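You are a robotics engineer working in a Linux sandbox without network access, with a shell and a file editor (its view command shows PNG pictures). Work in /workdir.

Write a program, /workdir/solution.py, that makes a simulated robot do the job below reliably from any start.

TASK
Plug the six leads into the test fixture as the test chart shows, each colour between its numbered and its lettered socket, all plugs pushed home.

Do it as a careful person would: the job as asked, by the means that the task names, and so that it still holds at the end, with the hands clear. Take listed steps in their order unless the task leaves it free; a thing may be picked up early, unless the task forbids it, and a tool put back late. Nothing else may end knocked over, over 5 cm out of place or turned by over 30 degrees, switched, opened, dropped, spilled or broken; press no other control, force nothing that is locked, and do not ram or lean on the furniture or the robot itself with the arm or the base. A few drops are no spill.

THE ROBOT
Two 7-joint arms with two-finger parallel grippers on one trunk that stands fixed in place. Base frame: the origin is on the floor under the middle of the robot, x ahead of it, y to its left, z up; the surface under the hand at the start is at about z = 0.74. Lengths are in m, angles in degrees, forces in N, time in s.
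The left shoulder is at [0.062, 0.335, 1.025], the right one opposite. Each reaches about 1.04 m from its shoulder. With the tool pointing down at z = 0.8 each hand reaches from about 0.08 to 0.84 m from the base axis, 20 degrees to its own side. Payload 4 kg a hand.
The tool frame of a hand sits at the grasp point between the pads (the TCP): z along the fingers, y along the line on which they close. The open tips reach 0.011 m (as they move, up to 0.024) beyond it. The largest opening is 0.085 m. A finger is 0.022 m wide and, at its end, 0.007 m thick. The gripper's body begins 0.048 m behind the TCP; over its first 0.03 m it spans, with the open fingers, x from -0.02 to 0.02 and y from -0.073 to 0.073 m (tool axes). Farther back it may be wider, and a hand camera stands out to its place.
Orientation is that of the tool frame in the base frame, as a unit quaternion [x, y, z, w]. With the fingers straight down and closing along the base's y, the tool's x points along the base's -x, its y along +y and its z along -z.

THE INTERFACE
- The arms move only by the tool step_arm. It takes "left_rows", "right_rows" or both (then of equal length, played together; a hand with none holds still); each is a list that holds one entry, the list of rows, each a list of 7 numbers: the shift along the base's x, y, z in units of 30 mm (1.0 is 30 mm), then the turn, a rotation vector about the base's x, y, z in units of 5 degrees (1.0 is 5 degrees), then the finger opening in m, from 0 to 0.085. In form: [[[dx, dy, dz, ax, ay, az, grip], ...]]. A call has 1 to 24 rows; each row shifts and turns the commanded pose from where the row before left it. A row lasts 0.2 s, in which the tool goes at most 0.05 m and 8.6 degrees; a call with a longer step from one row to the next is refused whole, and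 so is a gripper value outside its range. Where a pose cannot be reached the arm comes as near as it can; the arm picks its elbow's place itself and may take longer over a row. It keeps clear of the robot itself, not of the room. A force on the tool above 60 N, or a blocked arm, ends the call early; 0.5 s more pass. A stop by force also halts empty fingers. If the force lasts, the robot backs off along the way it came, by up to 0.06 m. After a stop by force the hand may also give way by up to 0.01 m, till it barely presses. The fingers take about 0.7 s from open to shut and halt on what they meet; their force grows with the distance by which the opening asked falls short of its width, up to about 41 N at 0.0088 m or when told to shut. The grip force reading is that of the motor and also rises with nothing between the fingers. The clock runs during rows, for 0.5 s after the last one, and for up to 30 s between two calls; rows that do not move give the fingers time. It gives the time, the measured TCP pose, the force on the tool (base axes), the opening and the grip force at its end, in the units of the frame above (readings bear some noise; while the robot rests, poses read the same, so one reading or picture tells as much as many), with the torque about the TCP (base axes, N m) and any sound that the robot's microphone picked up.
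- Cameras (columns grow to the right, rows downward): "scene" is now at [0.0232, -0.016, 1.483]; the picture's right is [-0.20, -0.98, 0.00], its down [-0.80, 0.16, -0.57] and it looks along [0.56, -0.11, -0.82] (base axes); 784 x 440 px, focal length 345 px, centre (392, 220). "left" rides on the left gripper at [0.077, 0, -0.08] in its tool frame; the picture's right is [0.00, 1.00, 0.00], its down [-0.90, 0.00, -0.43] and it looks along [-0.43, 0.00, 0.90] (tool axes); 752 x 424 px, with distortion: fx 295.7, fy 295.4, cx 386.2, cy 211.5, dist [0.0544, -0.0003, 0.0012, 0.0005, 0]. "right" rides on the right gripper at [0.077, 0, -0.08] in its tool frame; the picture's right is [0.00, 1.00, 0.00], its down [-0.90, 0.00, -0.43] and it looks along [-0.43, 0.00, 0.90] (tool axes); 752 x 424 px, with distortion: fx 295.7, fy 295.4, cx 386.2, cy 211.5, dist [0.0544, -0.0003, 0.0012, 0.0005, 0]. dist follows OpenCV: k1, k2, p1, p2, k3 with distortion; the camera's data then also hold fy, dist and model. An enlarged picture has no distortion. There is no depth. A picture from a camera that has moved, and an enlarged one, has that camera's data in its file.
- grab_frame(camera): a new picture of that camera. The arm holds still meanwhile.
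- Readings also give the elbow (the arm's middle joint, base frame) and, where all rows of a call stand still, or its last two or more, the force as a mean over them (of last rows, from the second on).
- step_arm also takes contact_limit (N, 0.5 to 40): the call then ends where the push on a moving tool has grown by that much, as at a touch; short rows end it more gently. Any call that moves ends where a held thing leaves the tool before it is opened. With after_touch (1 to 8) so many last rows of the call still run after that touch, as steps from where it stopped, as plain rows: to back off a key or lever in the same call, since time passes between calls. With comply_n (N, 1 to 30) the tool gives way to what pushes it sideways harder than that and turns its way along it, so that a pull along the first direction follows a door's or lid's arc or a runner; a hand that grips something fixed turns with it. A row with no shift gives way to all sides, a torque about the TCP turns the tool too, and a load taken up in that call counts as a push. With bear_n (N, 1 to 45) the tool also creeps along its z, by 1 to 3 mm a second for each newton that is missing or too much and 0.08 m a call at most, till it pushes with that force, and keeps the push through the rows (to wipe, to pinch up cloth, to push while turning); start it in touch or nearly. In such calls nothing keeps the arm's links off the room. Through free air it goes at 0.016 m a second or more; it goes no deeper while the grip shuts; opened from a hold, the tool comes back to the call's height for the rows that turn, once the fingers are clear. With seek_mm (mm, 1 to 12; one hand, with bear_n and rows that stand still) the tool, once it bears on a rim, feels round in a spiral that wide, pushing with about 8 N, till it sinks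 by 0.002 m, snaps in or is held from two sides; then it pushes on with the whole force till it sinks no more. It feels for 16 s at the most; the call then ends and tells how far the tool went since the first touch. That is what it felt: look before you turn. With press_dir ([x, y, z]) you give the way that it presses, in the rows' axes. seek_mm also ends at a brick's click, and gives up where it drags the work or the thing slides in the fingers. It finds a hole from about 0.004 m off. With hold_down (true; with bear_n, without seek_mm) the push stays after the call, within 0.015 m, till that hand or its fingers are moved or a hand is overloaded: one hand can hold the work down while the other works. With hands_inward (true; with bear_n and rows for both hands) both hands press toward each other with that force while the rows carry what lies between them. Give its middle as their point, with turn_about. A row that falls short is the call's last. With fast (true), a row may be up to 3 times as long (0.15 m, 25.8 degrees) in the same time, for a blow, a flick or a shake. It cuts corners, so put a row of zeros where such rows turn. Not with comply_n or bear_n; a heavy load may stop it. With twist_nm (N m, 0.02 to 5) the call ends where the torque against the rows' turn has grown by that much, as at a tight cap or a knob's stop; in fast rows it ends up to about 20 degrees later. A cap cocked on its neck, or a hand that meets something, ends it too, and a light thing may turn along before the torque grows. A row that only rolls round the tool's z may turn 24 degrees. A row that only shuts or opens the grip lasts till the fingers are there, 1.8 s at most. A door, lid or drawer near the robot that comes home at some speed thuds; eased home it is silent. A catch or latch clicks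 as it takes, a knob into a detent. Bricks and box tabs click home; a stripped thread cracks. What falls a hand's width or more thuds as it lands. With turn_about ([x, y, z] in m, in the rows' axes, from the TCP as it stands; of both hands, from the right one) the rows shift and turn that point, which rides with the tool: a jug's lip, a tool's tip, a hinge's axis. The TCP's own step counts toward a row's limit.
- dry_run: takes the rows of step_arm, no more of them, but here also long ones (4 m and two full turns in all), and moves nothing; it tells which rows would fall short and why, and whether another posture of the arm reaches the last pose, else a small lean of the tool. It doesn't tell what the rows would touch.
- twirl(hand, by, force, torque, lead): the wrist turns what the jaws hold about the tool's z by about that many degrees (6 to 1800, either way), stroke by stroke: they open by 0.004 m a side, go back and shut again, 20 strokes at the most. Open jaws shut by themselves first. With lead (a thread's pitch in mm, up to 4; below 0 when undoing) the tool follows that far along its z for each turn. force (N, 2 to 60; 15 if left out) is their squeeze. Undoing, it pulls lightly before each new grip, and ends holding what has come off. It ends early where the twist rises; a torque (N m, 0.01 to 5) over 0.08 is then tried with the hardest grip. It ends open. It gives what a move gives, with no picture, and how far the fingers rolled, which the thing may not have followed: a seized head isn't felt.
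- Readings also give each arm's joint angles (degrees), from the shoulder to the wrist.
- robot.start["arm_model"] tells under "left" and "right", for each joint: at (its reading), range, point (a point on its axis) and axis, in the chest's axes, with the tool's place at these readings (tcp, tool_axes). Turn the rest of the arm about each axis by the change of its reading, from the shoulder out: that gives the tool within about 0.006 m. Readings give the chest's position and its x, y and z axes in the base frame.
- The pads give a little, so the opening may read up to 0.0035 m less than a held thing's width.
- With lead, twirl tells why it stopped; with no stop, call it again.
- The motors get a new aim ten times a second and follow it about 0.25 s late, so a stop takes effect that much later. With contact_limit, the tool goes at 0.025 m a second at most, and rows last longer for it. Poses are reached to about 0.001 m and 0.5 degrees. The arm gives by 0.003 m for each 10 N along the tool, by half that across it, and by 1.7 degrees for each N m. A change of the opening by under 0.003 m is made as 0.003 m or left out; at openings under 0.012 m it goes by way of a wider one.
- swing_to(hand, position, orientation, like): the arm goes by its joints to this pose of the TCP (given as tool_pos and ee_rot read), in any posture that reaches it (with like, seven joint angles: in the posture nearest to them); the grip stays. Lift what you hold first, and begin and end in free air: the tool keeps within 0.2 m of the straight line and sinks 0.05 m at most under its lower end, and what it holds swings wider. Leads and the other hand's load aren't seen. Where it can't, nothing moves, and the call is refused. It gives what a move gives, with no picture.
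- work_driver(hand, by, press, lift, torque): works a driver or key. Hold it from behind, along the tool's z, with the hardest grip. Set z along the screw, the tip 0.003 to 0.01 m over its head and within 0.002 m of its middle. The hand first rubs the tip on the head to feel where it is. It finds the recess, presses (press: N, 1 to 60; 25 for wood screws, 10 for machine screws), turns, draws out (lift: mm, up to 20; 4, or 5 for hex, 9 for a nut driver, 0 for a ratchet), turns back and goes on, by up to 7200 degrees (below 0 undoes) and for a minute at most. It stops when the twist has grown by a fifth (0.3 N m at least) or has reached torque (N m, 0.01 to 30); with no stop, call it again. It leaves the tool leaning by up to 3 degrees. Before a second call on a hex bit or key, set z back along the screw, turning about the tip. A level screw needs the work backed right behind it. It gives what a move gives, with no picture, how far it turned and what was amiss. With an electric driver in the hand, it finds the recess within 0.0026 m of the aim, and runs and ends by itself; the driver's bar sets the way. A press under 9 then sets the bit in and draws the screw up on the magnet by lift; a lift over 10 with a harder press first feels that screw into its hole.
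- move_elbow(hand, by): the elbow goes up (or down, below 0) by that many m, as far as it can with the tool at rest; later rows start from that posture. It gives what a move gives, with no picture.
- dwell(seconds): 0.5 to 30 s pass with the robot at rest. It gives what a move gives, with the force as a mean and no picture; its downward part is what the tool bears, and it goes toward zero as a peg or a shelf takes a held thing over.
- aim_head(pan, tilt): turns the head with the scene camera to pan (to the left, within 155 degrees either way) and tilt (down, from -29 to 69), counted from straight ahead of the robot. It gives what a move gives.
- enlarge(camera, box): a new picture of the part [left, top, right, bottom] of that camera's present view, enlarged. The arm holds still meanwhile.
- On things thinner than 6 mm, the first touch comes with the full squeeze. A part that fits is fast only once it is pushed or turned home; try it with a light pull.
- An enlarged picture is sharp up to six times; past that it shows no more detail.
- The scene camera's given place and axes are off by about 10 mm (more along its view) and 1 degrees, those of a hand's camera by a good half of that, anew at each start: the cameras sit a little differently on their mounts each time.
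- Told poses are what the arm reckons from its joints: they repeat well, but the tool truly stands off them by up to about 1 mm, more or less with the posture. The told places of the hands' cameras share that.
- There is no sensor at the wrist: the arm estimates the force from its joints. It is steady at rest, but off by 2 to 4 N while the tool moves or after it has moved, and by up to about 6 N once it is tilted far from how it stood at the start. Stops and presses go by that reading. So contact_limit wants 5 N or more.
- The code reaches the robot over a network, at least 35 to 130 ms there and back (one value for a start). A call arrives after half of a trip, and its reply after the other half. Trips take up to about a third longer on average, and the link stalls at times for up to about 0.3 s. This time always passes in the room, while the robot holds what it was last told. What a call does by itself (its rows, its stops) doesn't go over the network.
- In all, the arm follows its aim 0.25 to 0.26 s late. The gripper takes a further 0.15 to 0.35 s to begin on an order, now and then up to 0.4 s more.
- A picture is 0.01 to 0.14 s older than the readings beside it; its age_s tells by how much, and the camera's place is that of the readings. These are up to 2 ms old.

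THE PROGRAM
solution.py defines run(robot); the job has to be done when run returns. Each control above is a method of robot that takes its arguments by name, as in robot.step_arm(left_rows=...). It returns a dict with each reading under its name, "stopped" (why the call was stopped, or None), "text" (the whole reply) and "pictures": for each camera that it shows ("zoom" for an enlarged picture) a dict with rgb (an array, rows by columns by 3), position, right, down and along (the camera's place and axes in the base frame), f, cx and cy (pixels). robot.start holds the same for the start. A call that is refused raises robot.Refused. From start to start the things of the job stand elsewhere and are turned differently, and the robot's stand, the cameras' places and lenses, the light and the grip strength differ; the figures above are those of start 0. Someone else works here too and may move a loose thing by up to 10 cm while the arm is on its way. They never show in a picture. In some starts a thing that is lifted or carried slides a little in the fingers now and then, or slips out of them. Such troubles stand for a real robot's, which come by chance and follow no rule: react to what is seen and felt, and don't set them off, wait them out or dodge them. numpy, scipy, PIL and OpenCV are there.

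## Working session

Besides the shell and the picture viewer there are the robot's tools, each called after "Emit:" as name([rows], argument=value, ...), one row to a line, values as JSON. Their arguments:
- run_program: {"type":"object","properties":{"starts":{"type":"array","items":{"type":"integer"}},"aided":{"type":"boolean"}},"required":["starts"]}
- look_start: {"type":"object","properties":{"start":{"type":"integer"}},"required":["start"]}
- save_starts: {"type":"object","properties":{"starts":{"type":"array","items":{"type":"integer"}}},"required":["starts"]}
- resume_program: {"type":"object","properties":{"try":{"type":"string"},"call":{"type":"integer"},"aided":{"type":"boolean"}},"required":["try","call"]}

Start 0 reads:
clock: 0.0
left_tool_pos: [0.455, 0.0688, 1.0711]
left_ee_rot: [0.001, 1.0, 0.0, 0.001]
left_ft_force: [0.0, 0.0, 0.0]
left_ft_torque: [0.0, 0.0, 0.0]
left_opening: 0.0851
left_grip_force: 0.1
left_joint angles: [22.9, 23.5, -16.6, 73.2, 6.6, 84.2, 141.2]
left_elbow: [0.2151, 0.2708, 1.4109]
right_tool_pos: [0.388, -0.2458, 1.1168]
right_ee_rot: [0.001, 1.0, 0.001, 0.0]
right_ft_force: [0.0, 0.0, 0.0]
right_ft_torque: [0.0, 0.0, 0.0]
right_opening: 0.0851
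right_grip_force: 0.0
right_joint angles: [-49.0, 20.7, -87.6, 88.4, 20.6, 90.6, 141.8]
right_elbow: [0.1451, -0.4461, 1.4209]
chest position: [-0.0, -0.0, 1.0249]
chest axes: [[1.0, -0.0002, 0.0], [0.0002, 1.0, 0.0], [0.0, 0.0, 1.0]]
head pan, tilt: [-11.4, 55.0]
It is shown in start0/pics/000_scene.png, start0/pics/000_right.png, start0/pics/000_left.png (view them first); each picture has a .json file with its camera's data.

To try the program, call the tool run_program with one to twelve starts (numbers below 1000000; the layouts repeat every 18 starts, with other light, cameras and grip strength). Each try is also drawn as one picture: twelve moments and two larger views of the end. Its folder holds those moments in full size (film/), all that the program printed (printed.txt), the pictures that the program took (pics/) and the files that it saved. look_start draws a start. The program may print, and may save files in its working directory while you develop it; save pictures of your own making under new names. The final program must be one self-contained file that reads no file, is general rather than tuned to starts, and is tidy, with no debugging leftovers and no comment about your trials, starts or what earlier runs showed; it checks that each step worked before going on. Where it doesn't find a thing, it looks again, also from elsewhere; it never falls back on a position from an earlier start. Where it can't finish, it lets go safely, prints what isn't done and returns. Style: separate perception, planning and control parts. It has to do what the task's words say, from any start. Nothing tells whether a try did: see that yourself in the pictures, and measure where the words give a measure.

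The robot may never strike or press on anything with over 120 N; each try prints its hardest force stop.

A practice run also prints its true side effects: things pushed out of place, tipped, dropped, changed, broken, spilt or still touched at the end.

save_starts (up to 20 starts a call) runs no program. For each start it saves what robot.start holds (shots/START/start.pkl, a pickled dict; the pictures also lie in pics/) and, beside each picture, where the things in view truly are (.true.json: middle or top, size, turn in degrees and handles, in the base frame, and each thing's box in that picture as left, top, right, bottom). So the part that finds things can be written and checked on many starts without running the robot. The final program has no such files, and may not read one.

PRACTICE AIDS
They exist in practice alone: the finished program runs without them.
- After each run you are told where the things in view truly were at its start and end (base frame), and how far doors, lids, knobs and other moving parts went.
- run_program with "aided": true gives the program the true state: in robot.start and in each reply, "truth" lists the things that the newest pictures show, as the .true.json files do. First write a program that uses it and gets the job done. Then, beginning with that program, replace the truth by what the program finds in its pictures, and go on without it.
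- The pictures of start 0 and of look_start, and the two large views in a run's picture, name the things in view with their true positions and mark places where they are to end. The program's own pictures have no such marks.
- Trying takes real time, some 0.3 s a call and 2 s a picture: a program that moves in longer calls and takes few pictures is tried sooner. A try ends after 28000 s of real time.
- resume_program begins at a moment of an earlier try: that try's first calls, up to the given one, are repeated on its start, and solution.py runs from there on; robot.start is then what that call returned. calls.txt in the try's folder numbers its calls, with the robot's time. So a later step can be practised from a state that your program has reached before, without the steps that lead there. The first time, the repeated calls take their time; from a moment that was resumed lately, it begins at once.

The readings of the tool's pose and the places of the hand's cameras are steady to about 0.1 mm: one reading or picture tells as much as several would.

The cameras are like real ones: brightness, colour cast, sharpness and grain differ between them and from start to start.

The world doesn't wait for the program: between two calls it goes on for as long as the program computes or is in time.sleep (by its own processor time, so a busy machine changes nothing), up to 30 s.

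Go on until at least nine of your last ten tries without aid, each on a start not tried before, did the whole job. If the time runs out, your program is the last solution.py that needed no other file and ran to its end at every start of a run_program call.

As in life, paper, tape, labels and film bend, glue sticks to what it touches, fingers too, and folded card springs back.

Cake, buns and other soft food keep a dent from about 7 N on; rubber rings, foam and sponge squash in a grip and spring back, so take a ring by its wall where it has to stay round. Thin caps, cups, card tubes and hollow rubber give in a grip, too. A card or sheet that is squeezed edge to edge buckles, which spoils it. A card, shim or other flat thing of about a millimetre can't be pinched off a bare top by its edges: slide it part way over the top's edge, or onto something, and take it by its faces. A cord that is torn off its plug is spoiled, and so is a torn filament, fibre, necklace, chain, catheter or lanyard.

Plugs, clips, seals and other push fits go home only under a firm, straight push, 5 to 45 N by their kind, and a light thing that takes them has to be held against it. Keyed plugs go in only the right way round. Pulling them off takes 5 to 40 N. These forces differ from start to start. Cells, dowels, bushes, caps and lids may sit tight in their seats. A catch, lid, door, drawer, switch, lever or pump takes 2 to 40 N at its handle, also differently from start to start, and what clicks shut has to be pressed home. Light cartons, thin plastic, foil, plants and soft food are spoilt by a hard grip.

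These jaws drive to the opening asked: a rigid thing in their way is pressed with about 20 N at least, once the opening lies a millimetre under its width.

```bash
cd /workdir; ls -laR . | head -50; cat start0/pics/*.json; nproc; free -g; python3 -c "import cv2, scipy, numpy; print(cv2.__version__, scipy.__version__, numpy.__version__)"
```

```text
.:
total 16
drwxr-xr-x  4 agent agent 4096 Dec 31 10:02 .
drwxr-xr-x 22 root  root  4096 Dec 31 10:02 ..
drwxr-xr-x  2 agent agent 4096 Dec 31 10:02 pics
drwxr-xr-x  3 agent agent 4096 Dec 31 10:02 start0

./pics:
total 8
drwxr-xr-x 2 agent agent 4096 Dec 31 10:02 .
drwxr-xr-x 4 agent agent 4096 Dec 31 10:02 ..

./start0:
total 12
drwxr-xr-x 3 agent agent 4096 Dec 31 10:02 .
drwxr-xr-x 4 agent agent 4096 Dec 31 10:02 ..
drwxr-xr-x 2 agent agent 4096 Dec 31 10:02 pics

./start0/pics:
total 1624
drwxr-xr-x 2 agent agent   4096 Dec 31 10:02 .
drwxr-xr-x 3 agent agent   4096 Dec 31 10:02 ..
-rw-r--r-- 1 agent agent    275 Jan  1  1970 000_left.json
-rw-r--r-- 1 agent agent 486020 Jan  1  1970 000_left.png
-rw-r--r-- 1 agent agent    273 Jan  1  1970 000_right.json
-rw-r--r-- 1 agent agent 506741 Jan  1  1970 000_right.png
-rw-r--r-- 1 agent agent    197 Jan  1  1970 000_scene.json
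-rw-r--r-- 1 agent agent 646015 Jan  1  1970 000_scene.png
{"position": [0.3768, 0.0694, 1.1508], "right": [0.0016, 1.0, -0.0007], "down": [0.9016, -0.0012, 0.4326], "along": [0.4326, -0.0013, -0.9016], "f": 295.7, "cx": 386.2, "cy": 211.5, "fy": 295.4, "dist": [0.0544, -0.0003, 0.0012, 0.0005, 0], "model": "radial", "age_s": 0.095}{"position": [0.312, -0.2463, 1.1959], "right": [0.0011, 1.0, 0.0012], "down": [0.9027, -0.0016, 0.4303], "along": [0.4303, 0.0006, -0.9027], "f": 295.7, "cx": 386.2, "cy": 211.5, "fy": 295.4, "dist": [0.0544, -0.0003, 0.0012, 0.0005, 0], "model": "radial", "age_s": 0.099}{"position": [0.0232, -0.016, 1.483], "right": [-0.1979, -0.9802, 0.0], "down": [-0.803, 0.1621, -0.5736], "along": [0.5622, -0.1135, -0.8192], "f": 344.9, "cx": 392.0, "cy": 220.0, "age_s": 0.095}2
               total        used        free      shared  buff/cache   available
Mem:               3           0           3           0           0           3
Swap:              0           0           0
4.12.0 1.16.1 2.3.5
```

View /workdir/start0/pics/000_scene.png

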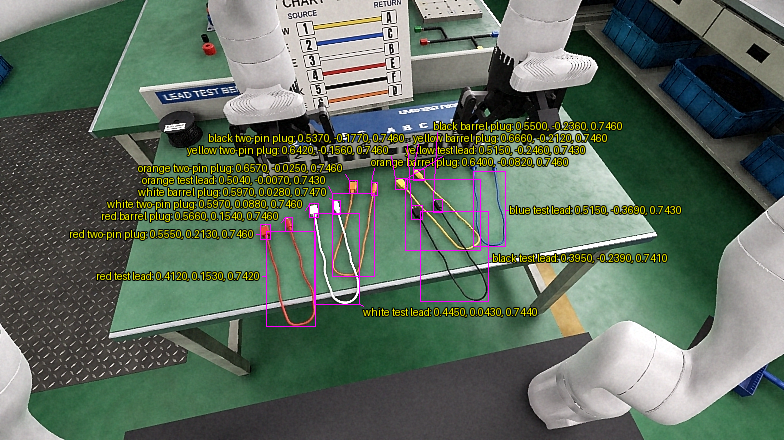

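View /workdir/start0/pics/000_right.png

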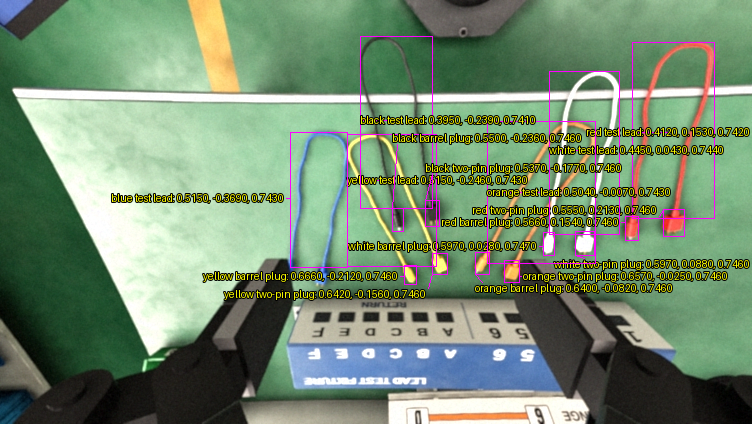

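View /workdir/start0/pics/000_left.png

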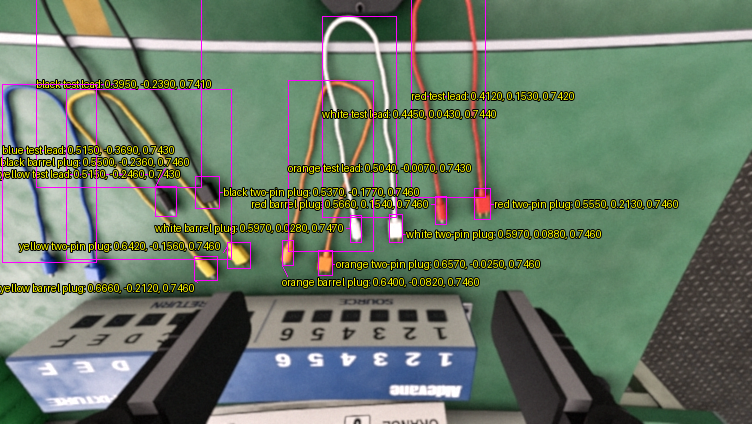

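Emit:
save_starts(starts=[0,1,2,3,4,5,6,7,8,9,10,11,12,13,14,15,16,17])

```text
shots/0: start.pkl, pics/000_scene.true.json, pics/000_right.true.json, pics/000_left.true.json
shots/1: start.pkl, pics/000_scene.true.json, pics/000_right.true.json, pics/000_left.true.json
shots/2: start.pkl, pics/000_scene.true.json, pics/000_right.true.json, pics/000_left.true.json
shots/3: start.pkl, pics/000_scene.true.json, pics/000_right.true.json, pics/000_left.true.json
shots/4: start.pkl, pics/000_scene.true.json, pics/000_right.true.json, pics/000_left.true.json
shots/5: start.pkl, pics/000_scene.true.json, pics/000_right.true.json, pics/000_left.true.json
shots/6: start.pkl, pics/000_scene.true.json, pics/000_right.true.json, pics/000_left.true.json
shots/7: start.pkl, pics/000_scene.true.json, pics/000_right.true.json, pics/000_left.true.json
shots/8: start.pkl, pics/000_scene.true.json, pics/000_right.true.json, pics/000_left.true.json
shots/9: start.pkl, pics/000_scene.true.json, pics/000_right.true.json, pics/000_left.true.json
shots/10: start.pkl, pics/000_scene.true.json, pics/000_right.true.json, pics/000_left.true.json
shots/11: start.pkl, pics/000_scene.true.json, pics/000_right.true.json, pics/000_left.true.json
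shots/12: start.pkl, pics/000_scene.true.json, pics/000_right.true.json, pics/000_left.true.json
shots/13: start.pkl, pics/000_scene.true.json, pics/000_right.true.json, pics/000_left.true.json
shots/14: start.pkl, pics/000_scene.true.json, pics/000_right.true.json, pics/000_left.true.json
shots/15: start.pkl, pics/000_scene.true.json, pics/000_right.true.json, pics/000_left.true.json
shots/16: start.pkl, pics/000_scene.true.json, pics/000_right.true.json, pics/000_left.true.json
shots/17: start.pkl, pics/000_scene.true.json, pics/000_right.true.json, pics/000_left.true.json
```

```bash
cd /workdir; ls shots/0/pics; cat shots/0/pics/000_scene.true.json; echo; python3 -c "
import pickle
s=pickle.load(open('shots/0/start.pkl','rb'))
for k,v in s.items():
    if k=='pictures':
        for c,p in v.items(): print(c,{a:(b if a!='rgb' else b.shape) for a,b in p.items()})
    else: print(k,':',v)
"
```

```text
000_left.json
000_left.png
000_left.true.json
000_right.json
000_right.png
000_right.true.json
000_scene.json
000_scene.png
000_scene.true.json
{"time_s": 0.0, "things": [{"name": "red test lead", "centre": [0.412, 0.153, 0.742], "corners": [[0.545, 0.15, 0.746], [0.532, 0.208, 0.746], [0.304, 0.157, 0.74], [0.312, 0.111, 0.74]], "top_z": 0.746, "box": [266, 231, 315, 326]}, {"name": "red two-pin plug", "centre": [0.555, 0.213, 0.746], "size": [0.019, 0.013, 0.044], "yaw": -78.0, "tilt": 90, "foot_top_z": [0.74, 0.753], "box": [260, 224, 270, 239]}, {"name": "red barrel plug", "centre": [0.566, 0.154, 0.746], "size": [0.013, 0.013, 0.042], "yaw": -78.0, "tilt": 90, "foot_top_z": [0.74, 0.753], "box": [285, 217, 292, 231]}, {"name": "white test lead", "centre": [0.445, 0.043, 0.744], "corners": [[0.575, 0.025, 0.747], [0.574, 0.086, 0.746], [0.336, 0.052, 0.742], [0.338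, 0.011, 0.742]], "top_z": 0.747, "box": [314, 213, 359, 304]}, {"name": "white two-pin plug", "centre": [0.597, 0.088, 0.746], "size": [0.019, 0.013, 0.044], "yaw": -86.0, "tilt": 90, "foot_top_z": [0.74, 0.753], "box": [309, 203, 318, 217]}, {"name": "white barrel plug", "centre": [0.597, 0.028, 0.747], "size": [0.013, 0.013, 0.042], "yaw": -84.0, "tilt": 89, "foot_top_z": [0.74, 0.754], "box": [333, 200, 340, 214]}, {"name": "orange test lead", "centre": [0.504, -0.007, 0.743], "corners": [[0.635, -0.02, 0.746], [0.413, 0.051, 0.742], [0.397, 0.002, 0.742], [0.618, -0.075, 0.746]], "top_z": 0.746, "box": [332, 193, 374, 276]}, {"name": "orange two-pin plug", "centre": [0.657, -0.025, 0.746], "size": [0.019, 0.013, 0.044], "yaw": -103.0, "tilt": 90, "foot_top_z": [0.74, 0.753], "box": [349, 180, 357, 193]}, {"name": "orange barrel plug", "centre": [0.64, -0.082, 0.746], "size": [0.013, 0.013, 0.042], "yaw": -108.0, "tilt": 90, "foot_top_z": [0.74, 0.753], "box": [371, 182, 377, 195]}, {"name": "yellow test lead", "centre": [0.515, -0.246, 0.743], "corners": [[0.645, -0.221, 0.746], [0.621, -0.166, 0.746], [0.409, -0.265, 0.742], [0.429, -0.312, 0.742]], "top_z": 0.746, "box": [405, 179, 480, 250]}, {"name": "yellow two-pin plug", "centre": [0.642, -0.156, 0.746], "size": [0.019, 0.013, 0.044], "yaw": -66.0, "tilt": 90, "foot_top_z": [0.74, 0.753], "box": [395, 178, 407, 189]}, {"name": "yellow barrel plug", "centre": [0.666, -0.212, 0.746], "size": [0.013, 0.013, 0.042], "yaw": -66.0, "tilt": 90, "foot_top_z": [0.74, 0.753], "box": [413, 169, 424, 180]}, {"name": "black test lead", "centre": [0.395, -0.239, 0.741], "corners": [[0.528, -0.241, 0.746], [0.515, -0.182, 0.746], [0.287, -0.242, 0.733], [0.295, -0.285, 0.733]], "top_z": 0.746, "box": [420, 211, 488, 301]}, {"name":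 "black two-pin plug", "centre": [0.537, -0.177, 0.746], "size": [0.019, 0.013, 0.044], "yaw": -77.0, "tilt": 90, "foot_top_z": [0.74, 0.753], "box": [411, 205, 422, 219]}, {"name": "black barrel plug", "centre": [0.55, -0.236, 0.746], "size": [0.013, 0.013, 0.042], "yaw": -77.0, "tilt": 90, "foot_top_z": [0.74, 0.753], "box": [433, 199, 442, 212]}, {"name": "blue test lead", "centre": [0.515, -0.369, 0.743], "corners": [[0.648, -0.372, 0.746], [0.416, -0.321, 0.742], [0.408, -0.367, 0.742], [0.633, -0.43, 0.746]], "top_z": 0.746, "box": [473, 171, 505, 246]}]}
stopped : None
text : clock: 0.0
left_tool_pos: [0.455, 0.0688, 1.0711]
left_ee_rot: [0.001, 1.0, 0.0, 0.001]
left_ft_force: [0.0, 0.0, 0.0]
left_ft_torque: [0.0, 0.0, 0.0]
left_opening: 0.0851
left_grip_force: 0.1
left_joint angles: [22.9, 23.5, -16.6, 73.2, 6.6, 84.2, 141.2]
left_elbow: [0.2151, 0.2708, 1.4109]
right_tool_pos: [0.388, -0.2458, 1.1168]
right_ee_rot: [0.001, 1.0, 0.001, 0.0]
right_ft_force: [0.0, 0.0, 0.0]
right_ft_torque: [0.0, 0.0, 0.0]
right_opening: 0.0851
right_grip_force: 0.0
right_joint angles: [-49.0, 20.7, -87.6, 88.4, 20.6, 90.6, 141.8]
right_elbow: [0.1451, -0.4461, 1.4209]
chest position: [-0.0, -0.0, 1.0249]
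chest axes: [[1.0, -0.0002, 0.0], [0.0002, 1.0, 0.0], [0.0, 0.0, 1.0]]
head pan, tilt: [-11.4, 55.0]
clock : 0.0
left_tool_pos : [0.455, 0.0688, 1.0711]
left_ee_rot : [0.001, 1.0, 0.0, 0.001]
left_ft_force : [0.0, 0.0, 0.0]
left_ft_torque : [0.0, 0.0, 0.0]
left_opening : 0.0851
left_grip_force : 0.1
left_joint angles : [22.9, 23.5, -16.6, 73.2, 6.6, 84.2, 141.2]
left_elbow : [0.2151, 0.2708, 1.4109]
right_tool_pos : [0.388, -0.2458, 1.1168]
right_ee_rot : [0.001, 1.0, 0.001, 0.0]
right_ft_force : [0.0, 0.0, 0.0]
right_ft_torque : [0.0, 0.0, 0.0]
right_opening : 0.0851
right_grip_force : 0.0
right_joint angles : [-49.0, 20.7, -87.6, 88.4, 20.6, 90.6, 141.8]
right_elbow : [0.1451, -0.4461, 1.4209]
chest position : [-0.0, -0.0, 1.0249]
chest axes : [[1.0, -0.0002, 0.0], [0.0002, 1.0, 0.0], [0.0, 0.0, 1.0]]
head pan, tilt : [-11.4, 55.0]
scene {'position': array([ 0.0232, -0.016 ,  1.483 ]), 'right': array([-0.1979, -0.9802,  0.    ]), 'down': array([-0.803 ,  0.1621, -0.5736]), 'along': array([ 0.5622, -0.1135, -0.8192]), 'f': 344.9, 'cx': 392.0, 'cy': 220.0, 'age_s': 0.095, 'rgb': (440, 784, 3)}
right {'position': array([ 0.312 , -0.2463,  1.1959]), 'right': array([0.0011, 1.    , 0.0012]), 'down': array([ 0.9027, -0.0016,  0.4303]), 'along': array([ 4.303e-01,  6.000e-04, -9.027e-01]), 'f': 295.7, 'cx': 386.2, 'cy': 211.5, 'fy': 295.4, 'dist': array([ 0.0544, -0.0003,  0.0012,  0.0005,  0.    ]), 'model': 'radial', 'age_s': 0.099, 'rgb': (424, 752, 3)}
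left {'position': array([0.3768, 0.0694, 1.1508]), 'right': array([ 1.6e-03,  1.0e+00, -7.0e-04]), 'down': array([ 0.9016, -0.0012,  0.4326]), 'along': array([ 0.4326, -0.0013, -0.9016]), 'f': 295.7, 'cx': 386.2, 'cy': 211.5, 'fy': 295.4, 'dist': array([ 0.0544, -0.0003,  0.0012,  0.0005,  0.    ]), 'model': 'radial', 'age_s': 0.095, 'rgb': (424, 752, 3)}
arm_model : {'left': {'at': [22.93, 23.47, -16.58, 73.16, 6.61, 84.2, 141.23], 'range': [[-175.0, 175.0], [-126.0, 126.0], [-175.0, 175.0], [2.0, 145.0], [-175.0, 175.0], [-117.0, 117.0], [-175.0, 175.0]], 'point': [[0.06, 0.33, -0.1284], [0.0621, 0.3349, 0.0], [0.1417, 0.3082, 0.193], [0.215, 0.2705, 0.3867], [0.3726, 0.1354, 0.3666], [0.4545, 0.0692, 0.3561], [0.4547, 0.069, 0.1886]], 'axis': [[0.0, 0.0, -1.0], [0.3897, 0.921, 0.0], [0.3668, -0.1552, 0.9173], [0.6145, 0.7807, -0.1136], [0.7748, -0.6243, -0.0996], [0.6275, 0.7786, 0.0009], [0.0017, -0.0003, -1.0]], 'slides': [False, False, False, False, False, False, False], 'tcp': [0.455, 0.0689, 0.0466], 'tool_axes': [[-1.0, 0.0017, -0.0017], [0.0017, 1.0, -0.0003], [0.0017, -0.0003, -1.0]]}, 'right': {'at': [-49.04, 20.74, -87.61, 88.4, 20.64, 90.63, 141.76], 'range': [[-175.0, 175.0], [-126.0, 126.0], [-175.0, 175.0], [2.0, 145.0], [-175.0, 175.0], [-117.0, 117.0], [-175.0, 175.0]], 'point': [[0.06, -0.33, -0.1284], [0.0559, -0.3335, 0.0], [0.1, -0.394, 0.1967], [0.1451, -0.4455, 0.3958], [0.3053, -0.3121, 0.4004], [0.3884, -0.2465, 0.4016], [0.3882, -0.2462, 0.2341]], 'axis': [[0.0, 0.0, 1.0], [0.7552, 0.6555, 0.0], [-0.2321, 0.2674, -0.9352], [-0.581, 0.733, 0.3538], [-0.7862, -0.6178, -0.0114], [-0.6179, 0.7863, 0.0015], [0.0006, -0.0014, 1.0]], 'slides': [False, False, False, False, False, False, False], 'tcp': [0.3881, -0.246, 0.0921], 'tool_axes': [[-1.0, 0.0013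, 0.0006], [0.0013, 1.0, 0.0014], [-0.0006, 0.0014, -1.0]]}}
```

View /workdir/shots/0/pics/000_scene.png

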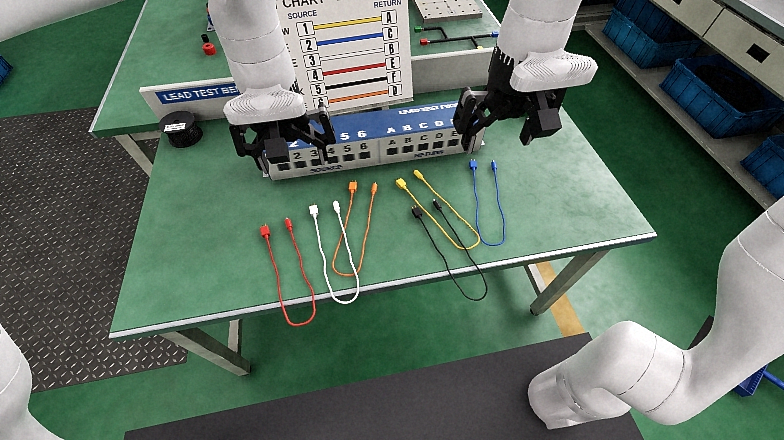

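```bash
cd /workdir; mkdir -p dev; cat > dev/mont.py <<'E'
import sys, cv2, numpy as np
def montage(ims, cols, out, scale=1.0):
    h=max(i.shape[0] for i in ims); w=max(i.shape[1] for i in ims)
    rows=(len(ims)+cols-1)//cols
    M=np.zeros((rows*h,cols*w,3),np.uint8)
    for k,i in enumerate(ims):
        if i.ndim==2: i=cv2.cvtColor(i,cv2.COLOR_GRAY2BGR)
        r,c=divmod(k,cols); M[r*h:r*h+i.shape[0],c*w:c*w+i.shape[1]]=i
    if scale!=1: M=cv2.resize(M,None,fx=scale,fy=scale,interpolation=cv2.INTER_AREA if scale<1 else cv2.INTER_CUBIC)
    cv2.imwrite(out,M)
if __name__=='__main__':
    out=sys.argv[1]; cols=int(sys.argv[2]); sc=float(sys.argv[3])
    ims=[]
    for f in sys.argv[4:]:
        i=cv2.imread(f); cv2.putText(i,f.split('/')[-1],(3,14),0,0.5,(0,255,255),1); ims.append(i)
    montage(ims,cols,out,sc)
E
python3 dev/mont.py dev/m1.png 2 1 shots/{1,2,3,4,5,6}/pics/000_scene.png
python3 dev/mont.py dev/m2.png 2 1 shots/{7,8,9,10,11,12}/pics/000_scene.png
python3 dev/mont.py dev/m3.png 2 1 shots/{13,14,15,16,17}/pics/000_scene.png
python3 - <<'E'
import json,pickle
for s in range(18):
    th={}
    for c in ['scene','left','right']:
        for t in json.load(open(f'shots/{s}/pics/000_{c}.true.json'))['things']: th[t['name']]=t
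    st=pickle.load(open(f'shots/{s}/start.pkl','rb'))
    print(s, st['left_tool_pos'], st['right_tool_pos'], st['chest position'], st['head pan, tilt'], st['left_joint angles'], st['right_joint angles'])
    for n,t in th.items():
        if 'lead' in n and 'test lead' in n: continue
        if 'plug' in n: print('    ',n,t['centre'],t['yaw'],t['tilt'], t['foot_top_z']) if s<4 else None
        else: print('    ',t)
E
```

```text
0 [0.455, 0.0688, 1.0711] [0.388, -0.2458, 1.1168] [-0.0, -0.0, 1.0249] [-11.4, 55.0] [22.9, 23.5, -16.6, 73.2, 6.6, 84.2, 141.2] [-49.0, 20.7, -87.6, 88.4, 20.6, 90.6, 141.8]
     red two-pin plug [0.555, 0.213, 0.746] -78.0 90 [0.74, 0.753]
     red barrel plug [0.566, 0.154, 0.746] -78.0 90 [0.74, 0.753]
     white two-pin plug [0.597, 0.088, 0.746] -86.0 90 [0.74, 0.753]
     white barrel plug [0.597, 0.028, 0.747] -84.0 89 [0.74, 0.754]
     orange two-pin plug [0.657, -0.025, 0.746] -103.0 90 [0.74, 0.753]
     orange barrel plug [0.64, -0.082, 0.746] -108.0 90 [0.74, 0.753]
     yellow two-pin plug [0.642, -0.156, 0.746] -66.0 90 [0.74, 0.753]
     yellow barrel plug [0.666, -0.212, 0.746] -66.0 90 [0.74, 0.753]
     black two-pin plug [0.537, -0.177, 0.746] -77.0 90 [0.74, 0.753]
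     black barrel plug [0.55, -0.236, 0.746] -77.0 90 [0.74, 0.753]
1 [0.5104, 0.1861, 1.0433] [0.4379, -0.1417, 1.1112] [0.0, -0.0002, 1.0247] [2.8, 55.0] [-8.7, 29.0, -44.0, 76.9, 19.8, 81.9, 145.8] [3.8, 17.7, -32.4, 76.2, 9.4, 88.7, 144.8]
     red two-pin plug [0.565, 0.318, 0.746] -112.0 90 [0.74, 0.753]
     red barrel plug [0.541, 0.263, 0.746] -112.0 90 [0.74, 0.753]
     white two-pin plug [0.547, 0.196, 0.746] -86.0 90 [0.74, 0.753]
     white barrel plug [0.549, 0.136, 0.746] -86.0 90 [0.74, 0.753]
     orange two-pin plug [0.576, 0.053, 0.746] -86.0 90 [0.74, 0.753]
     orange barrel plug [0.58, -0.007, 0.746] -86.0 90 [0.74, 0.753]
     yellow two-pin plug [0.576, -0.046, 0.746] -80.0 90 [0.74, 0.753]
     yellow barrel plug [0.587, -0.105, 0.746] -82.0 90 [0.74, 0.753]
     black two-pin plug [0.571, -0.174, 0.746] -100.0 90 [0.74, 0.753]
     black barrel plug [0.557, -0.233, 0.746] -109.0 90 [0.74, 0.753]
2 [0.4956, 0.224, 1.0496] [0.4418, -0.1279, 1.1263] [-0.0001, -0.0001, 1.0246] [1.5, 57.9] [-11.7, 23.8, -38.5, 81.1, 14.8, 80.1, 153.1] [9.9, 18.3, -26.5, 71.8, 8.1, 91.7, 144.9]
     red two-pin plug [0.482, 0.351, 0.746] -67.0 90 [0.74, 0.753]
     red barrel plug [0.504, 0.295, 0.746] -67.0 90 [0.74, 0.753]
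     white two-pin plug [0.578, 0.23, 0.746] -87.0 90 [0.74, 0.753]
     white barrel plug [0.579, 0.17, 0.746] -87.0 90 [0.74, 0.753]
     orange two-pin plug [0.535, 0.104, 0.746] -90.0 90 [0.74, 0.753]
     orange barrel plug [0.534, 0.044, 0.746] -90.0 90 [0.74, 0.753]
     yellow two-pin plug [0.565, -0.006, 0.746] -97.0 90 [0.74, 0.753]
     yellow barrel plug [0.557, -0.066, 0.746] -97.0 90 [0.74, 0.753]
     black two-pin plug [0.489, -0.113, 0.746] -86.0 90 [0.74, 0.753]
     black barrel plug [0.492, -0.173, 0.746] -86.0 90 [0.74, 0.753]
3 [0.4614, 0.2868, 1.0937] [0.4454, -0.1137, 1.0477] [-0.0, 0.0001, 1.0248] [11.4, 60.1] [-10.9, 13.9, -22.2, 82.8, 5.3, 84.3, 168.7] [7.1, 21.9, -32.5, 82.6, 11.8, 78.9, 140.0]
     red two-pin plug [0.407, 0.403, 0.746] -63.0 90 [0.74, 0.753]
     red barrel plug [0.412, 0.347, 0.746] -59.0 90 [0.74, 0.753]
     white two-pin plug [0.49, 0.301, 0.746] -87.0 90 [0.74, 0.753]
     white barrel plug [0.496, 0.241, 0.746] -91.0 90 [0.74, 0.753]
     orange two-pin plug [0.466, 0.176, 0.746] -113.0 90 [0.74, 0.753]
     orange barrel plug [0.445, 0.126, 0.746] -119.0 90 [0.74, 0.753]
     yellow two-pin plug [0.486, 0.073, 0.746] -77.0 90 [0.74, 0.753]
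     yellow barrel plug [0.499, 0.014, 0.746] -77.0 90 [0.74, 0.753]
     black two-pin plug [0.47, -0.073, 0.746] -82.0 90 [0.74, 0.753]
     black barrel plug [0.484, -0.131, 0.746] -82.0 90 [0.74, 0.753]
4 [0.388, 0.2457, 1.1263] [0.4427, -0.1235, 1.0424] [-0.0001, 0.0001, 1.0247] [9.7, 59.8] [132.5, -38.3, 68.2, 89.8, 36.1, 103.4, 120.2] [1.1, 22.5, -39.8, 84.5, 14.4, 78.1, 138.2]
5 [0.4831, 0.2495, 1.0725] [0.4961, -0.2236, 1.0513] [0.0001, -0.0002, 1.0249] [4.5, 57.6] [-6.0, 18.3, -23.6, 81.2, 7.3, 82.1, 162.4] [-22.1, 30.2, -59.6, 80.3, 25.8, 83.8, 143.2]
6 [0.446, 0.1115, 1.1083] [0.4115, -0.2054, 1.112] [-0.0, -0.0, 1.0248] [-12.7, 59.2] [13.8, 19.7, -23.6, 72.8, 7.7, 89.1, 143.7] [-31.9, 20.6, -73.2, 84.1, 19.7, 89.7, 139.7]
7 [0.4836, 0.2483, 1.0407] [0.4367, -0.144, 1.0709] [-0.0001, 0.0, 1.0246] [10.4, 55.9] [-25.8, 27.1, -57.1, 85.1, 22.9, 80.2, 147.7] [-2.2, 19.5, -40.3, 83.1, 12.6, 82.0, 141.7]
8 [0.4438, 0.122, 1.0549] [0.4331, -0.329, 1.0942] [-0.0001, 0.0002, 1.0248] [-25.6, 65.4] [8.0, 20.3, -29.5, 82.8, 10.1, 79.5, 142.2] [120.8, -34.9, 81.4, 90.1, 34.5, 94.7, 141.8]
9 [0.3845, 0.2532, 1.1334] [0.3735, -0.0425, 1.0935] [0.0001, 0.0, 1.0247] [17.2, 58.1] [120.9, -23.5, 78.7, 89.5, 23.2, 94.9, 138.8] [42.4, 15.5, 0.1, 79.6, -0.1, 84.9, 137.7]
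10 [0.4423, 0.1275, 1.117] [0.4651, -0.2814, 1.0574] [-0.0001, -0.0001, 1.0248] [-10.0, 57.9] [7.8, 18.8, -29.7, 73.3, 9.2, 90.3, 143.9] [-40.2, 32.6, -78.5, 86.8, 32.0, 86.5, 141.5]
11 [0.4487, 0.1014, 1.0322] [0.4222, -0.3425, 1.1036] [0.0001, -0.0, 1.0248] [-12.0, 55.3] [10.6, 23.1, -29.4, 83.2, 11.5, 76.7, 139.4] [117.9, -36.7, 76.3, 90.2, 35.9, 97.9, 140.9]
12 [0.4181, 0.1917, 1.0907] [0.4988, -0.2151, 1.0475] [-0.0003, 0.0001, 1.0248] [11.6, 60.2] [-9.4, 13.2, -38.7, 86.3, 8.3, 83.4, 150.4] [-14.7, 27.0, -46.8, 79.9, 19.5, 81.5, 148.0]
13 [0.4208, 0.1854, 1.0806] [0.4157, -0.1965, 1.104] [0.0001, -0.0001, 1.0248] [-11.7, 63.5] [-23.0, 20.4, -63.0, 86.7, 18.2, 84.0, 139.6] [-29.1, 21.6, -71.8, 84.3, 20.5, 88.7, 138.1]
14 [0.4059, 0.2162, 1.1306] [0.4251, -0.1757, 1.1295] [0.0001, 0.0001, 1.0248] [-11.9, 63.6] [-5.8, 8.4, -28.4, 82.9, 4.0, 89.7, 157.7] [-3.7, 14.2, -35.6, 77.6, 8.2, 90.8, 149.0]
15 [0.4403, 0.1318, 1.1121] [0.4041, -0.2195, 1.1381] [0.0, -0.0, 1.0247] [-10.1, 61.3] [8.1, 18.1, -28.0, 74.9, 8.3, 89.1, 144.8] [-32.0, 14.9, -65.5, 81.3, 13.5, 92.4, 147.8]
16 [0.5191, 0.3674, 1.0726] [0.4477, -0.1042, 1.0677] [0.0002, 0.0001, 1.0248] [8.4, 59.3] [28.1, 25.6, 53.2, 77.4, -20.3, 86.7, -156.7] [13.6, 21.0, -24.5, 78.6, 8.6, 82.2, 142.1]
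17 [0.4213, 0.1843, 1.1276] [0.4432, -0.1206, 1.1046] [0.0001, -0.0001, 1.0247] [-6.9, 59.9] [-7.9, 13.7, -39.4, 79.0, 8.7, 90.3, 149.4] [5.3, 20.3, -35.1, 74.6, 11.5, 88.5, 141.2]
```

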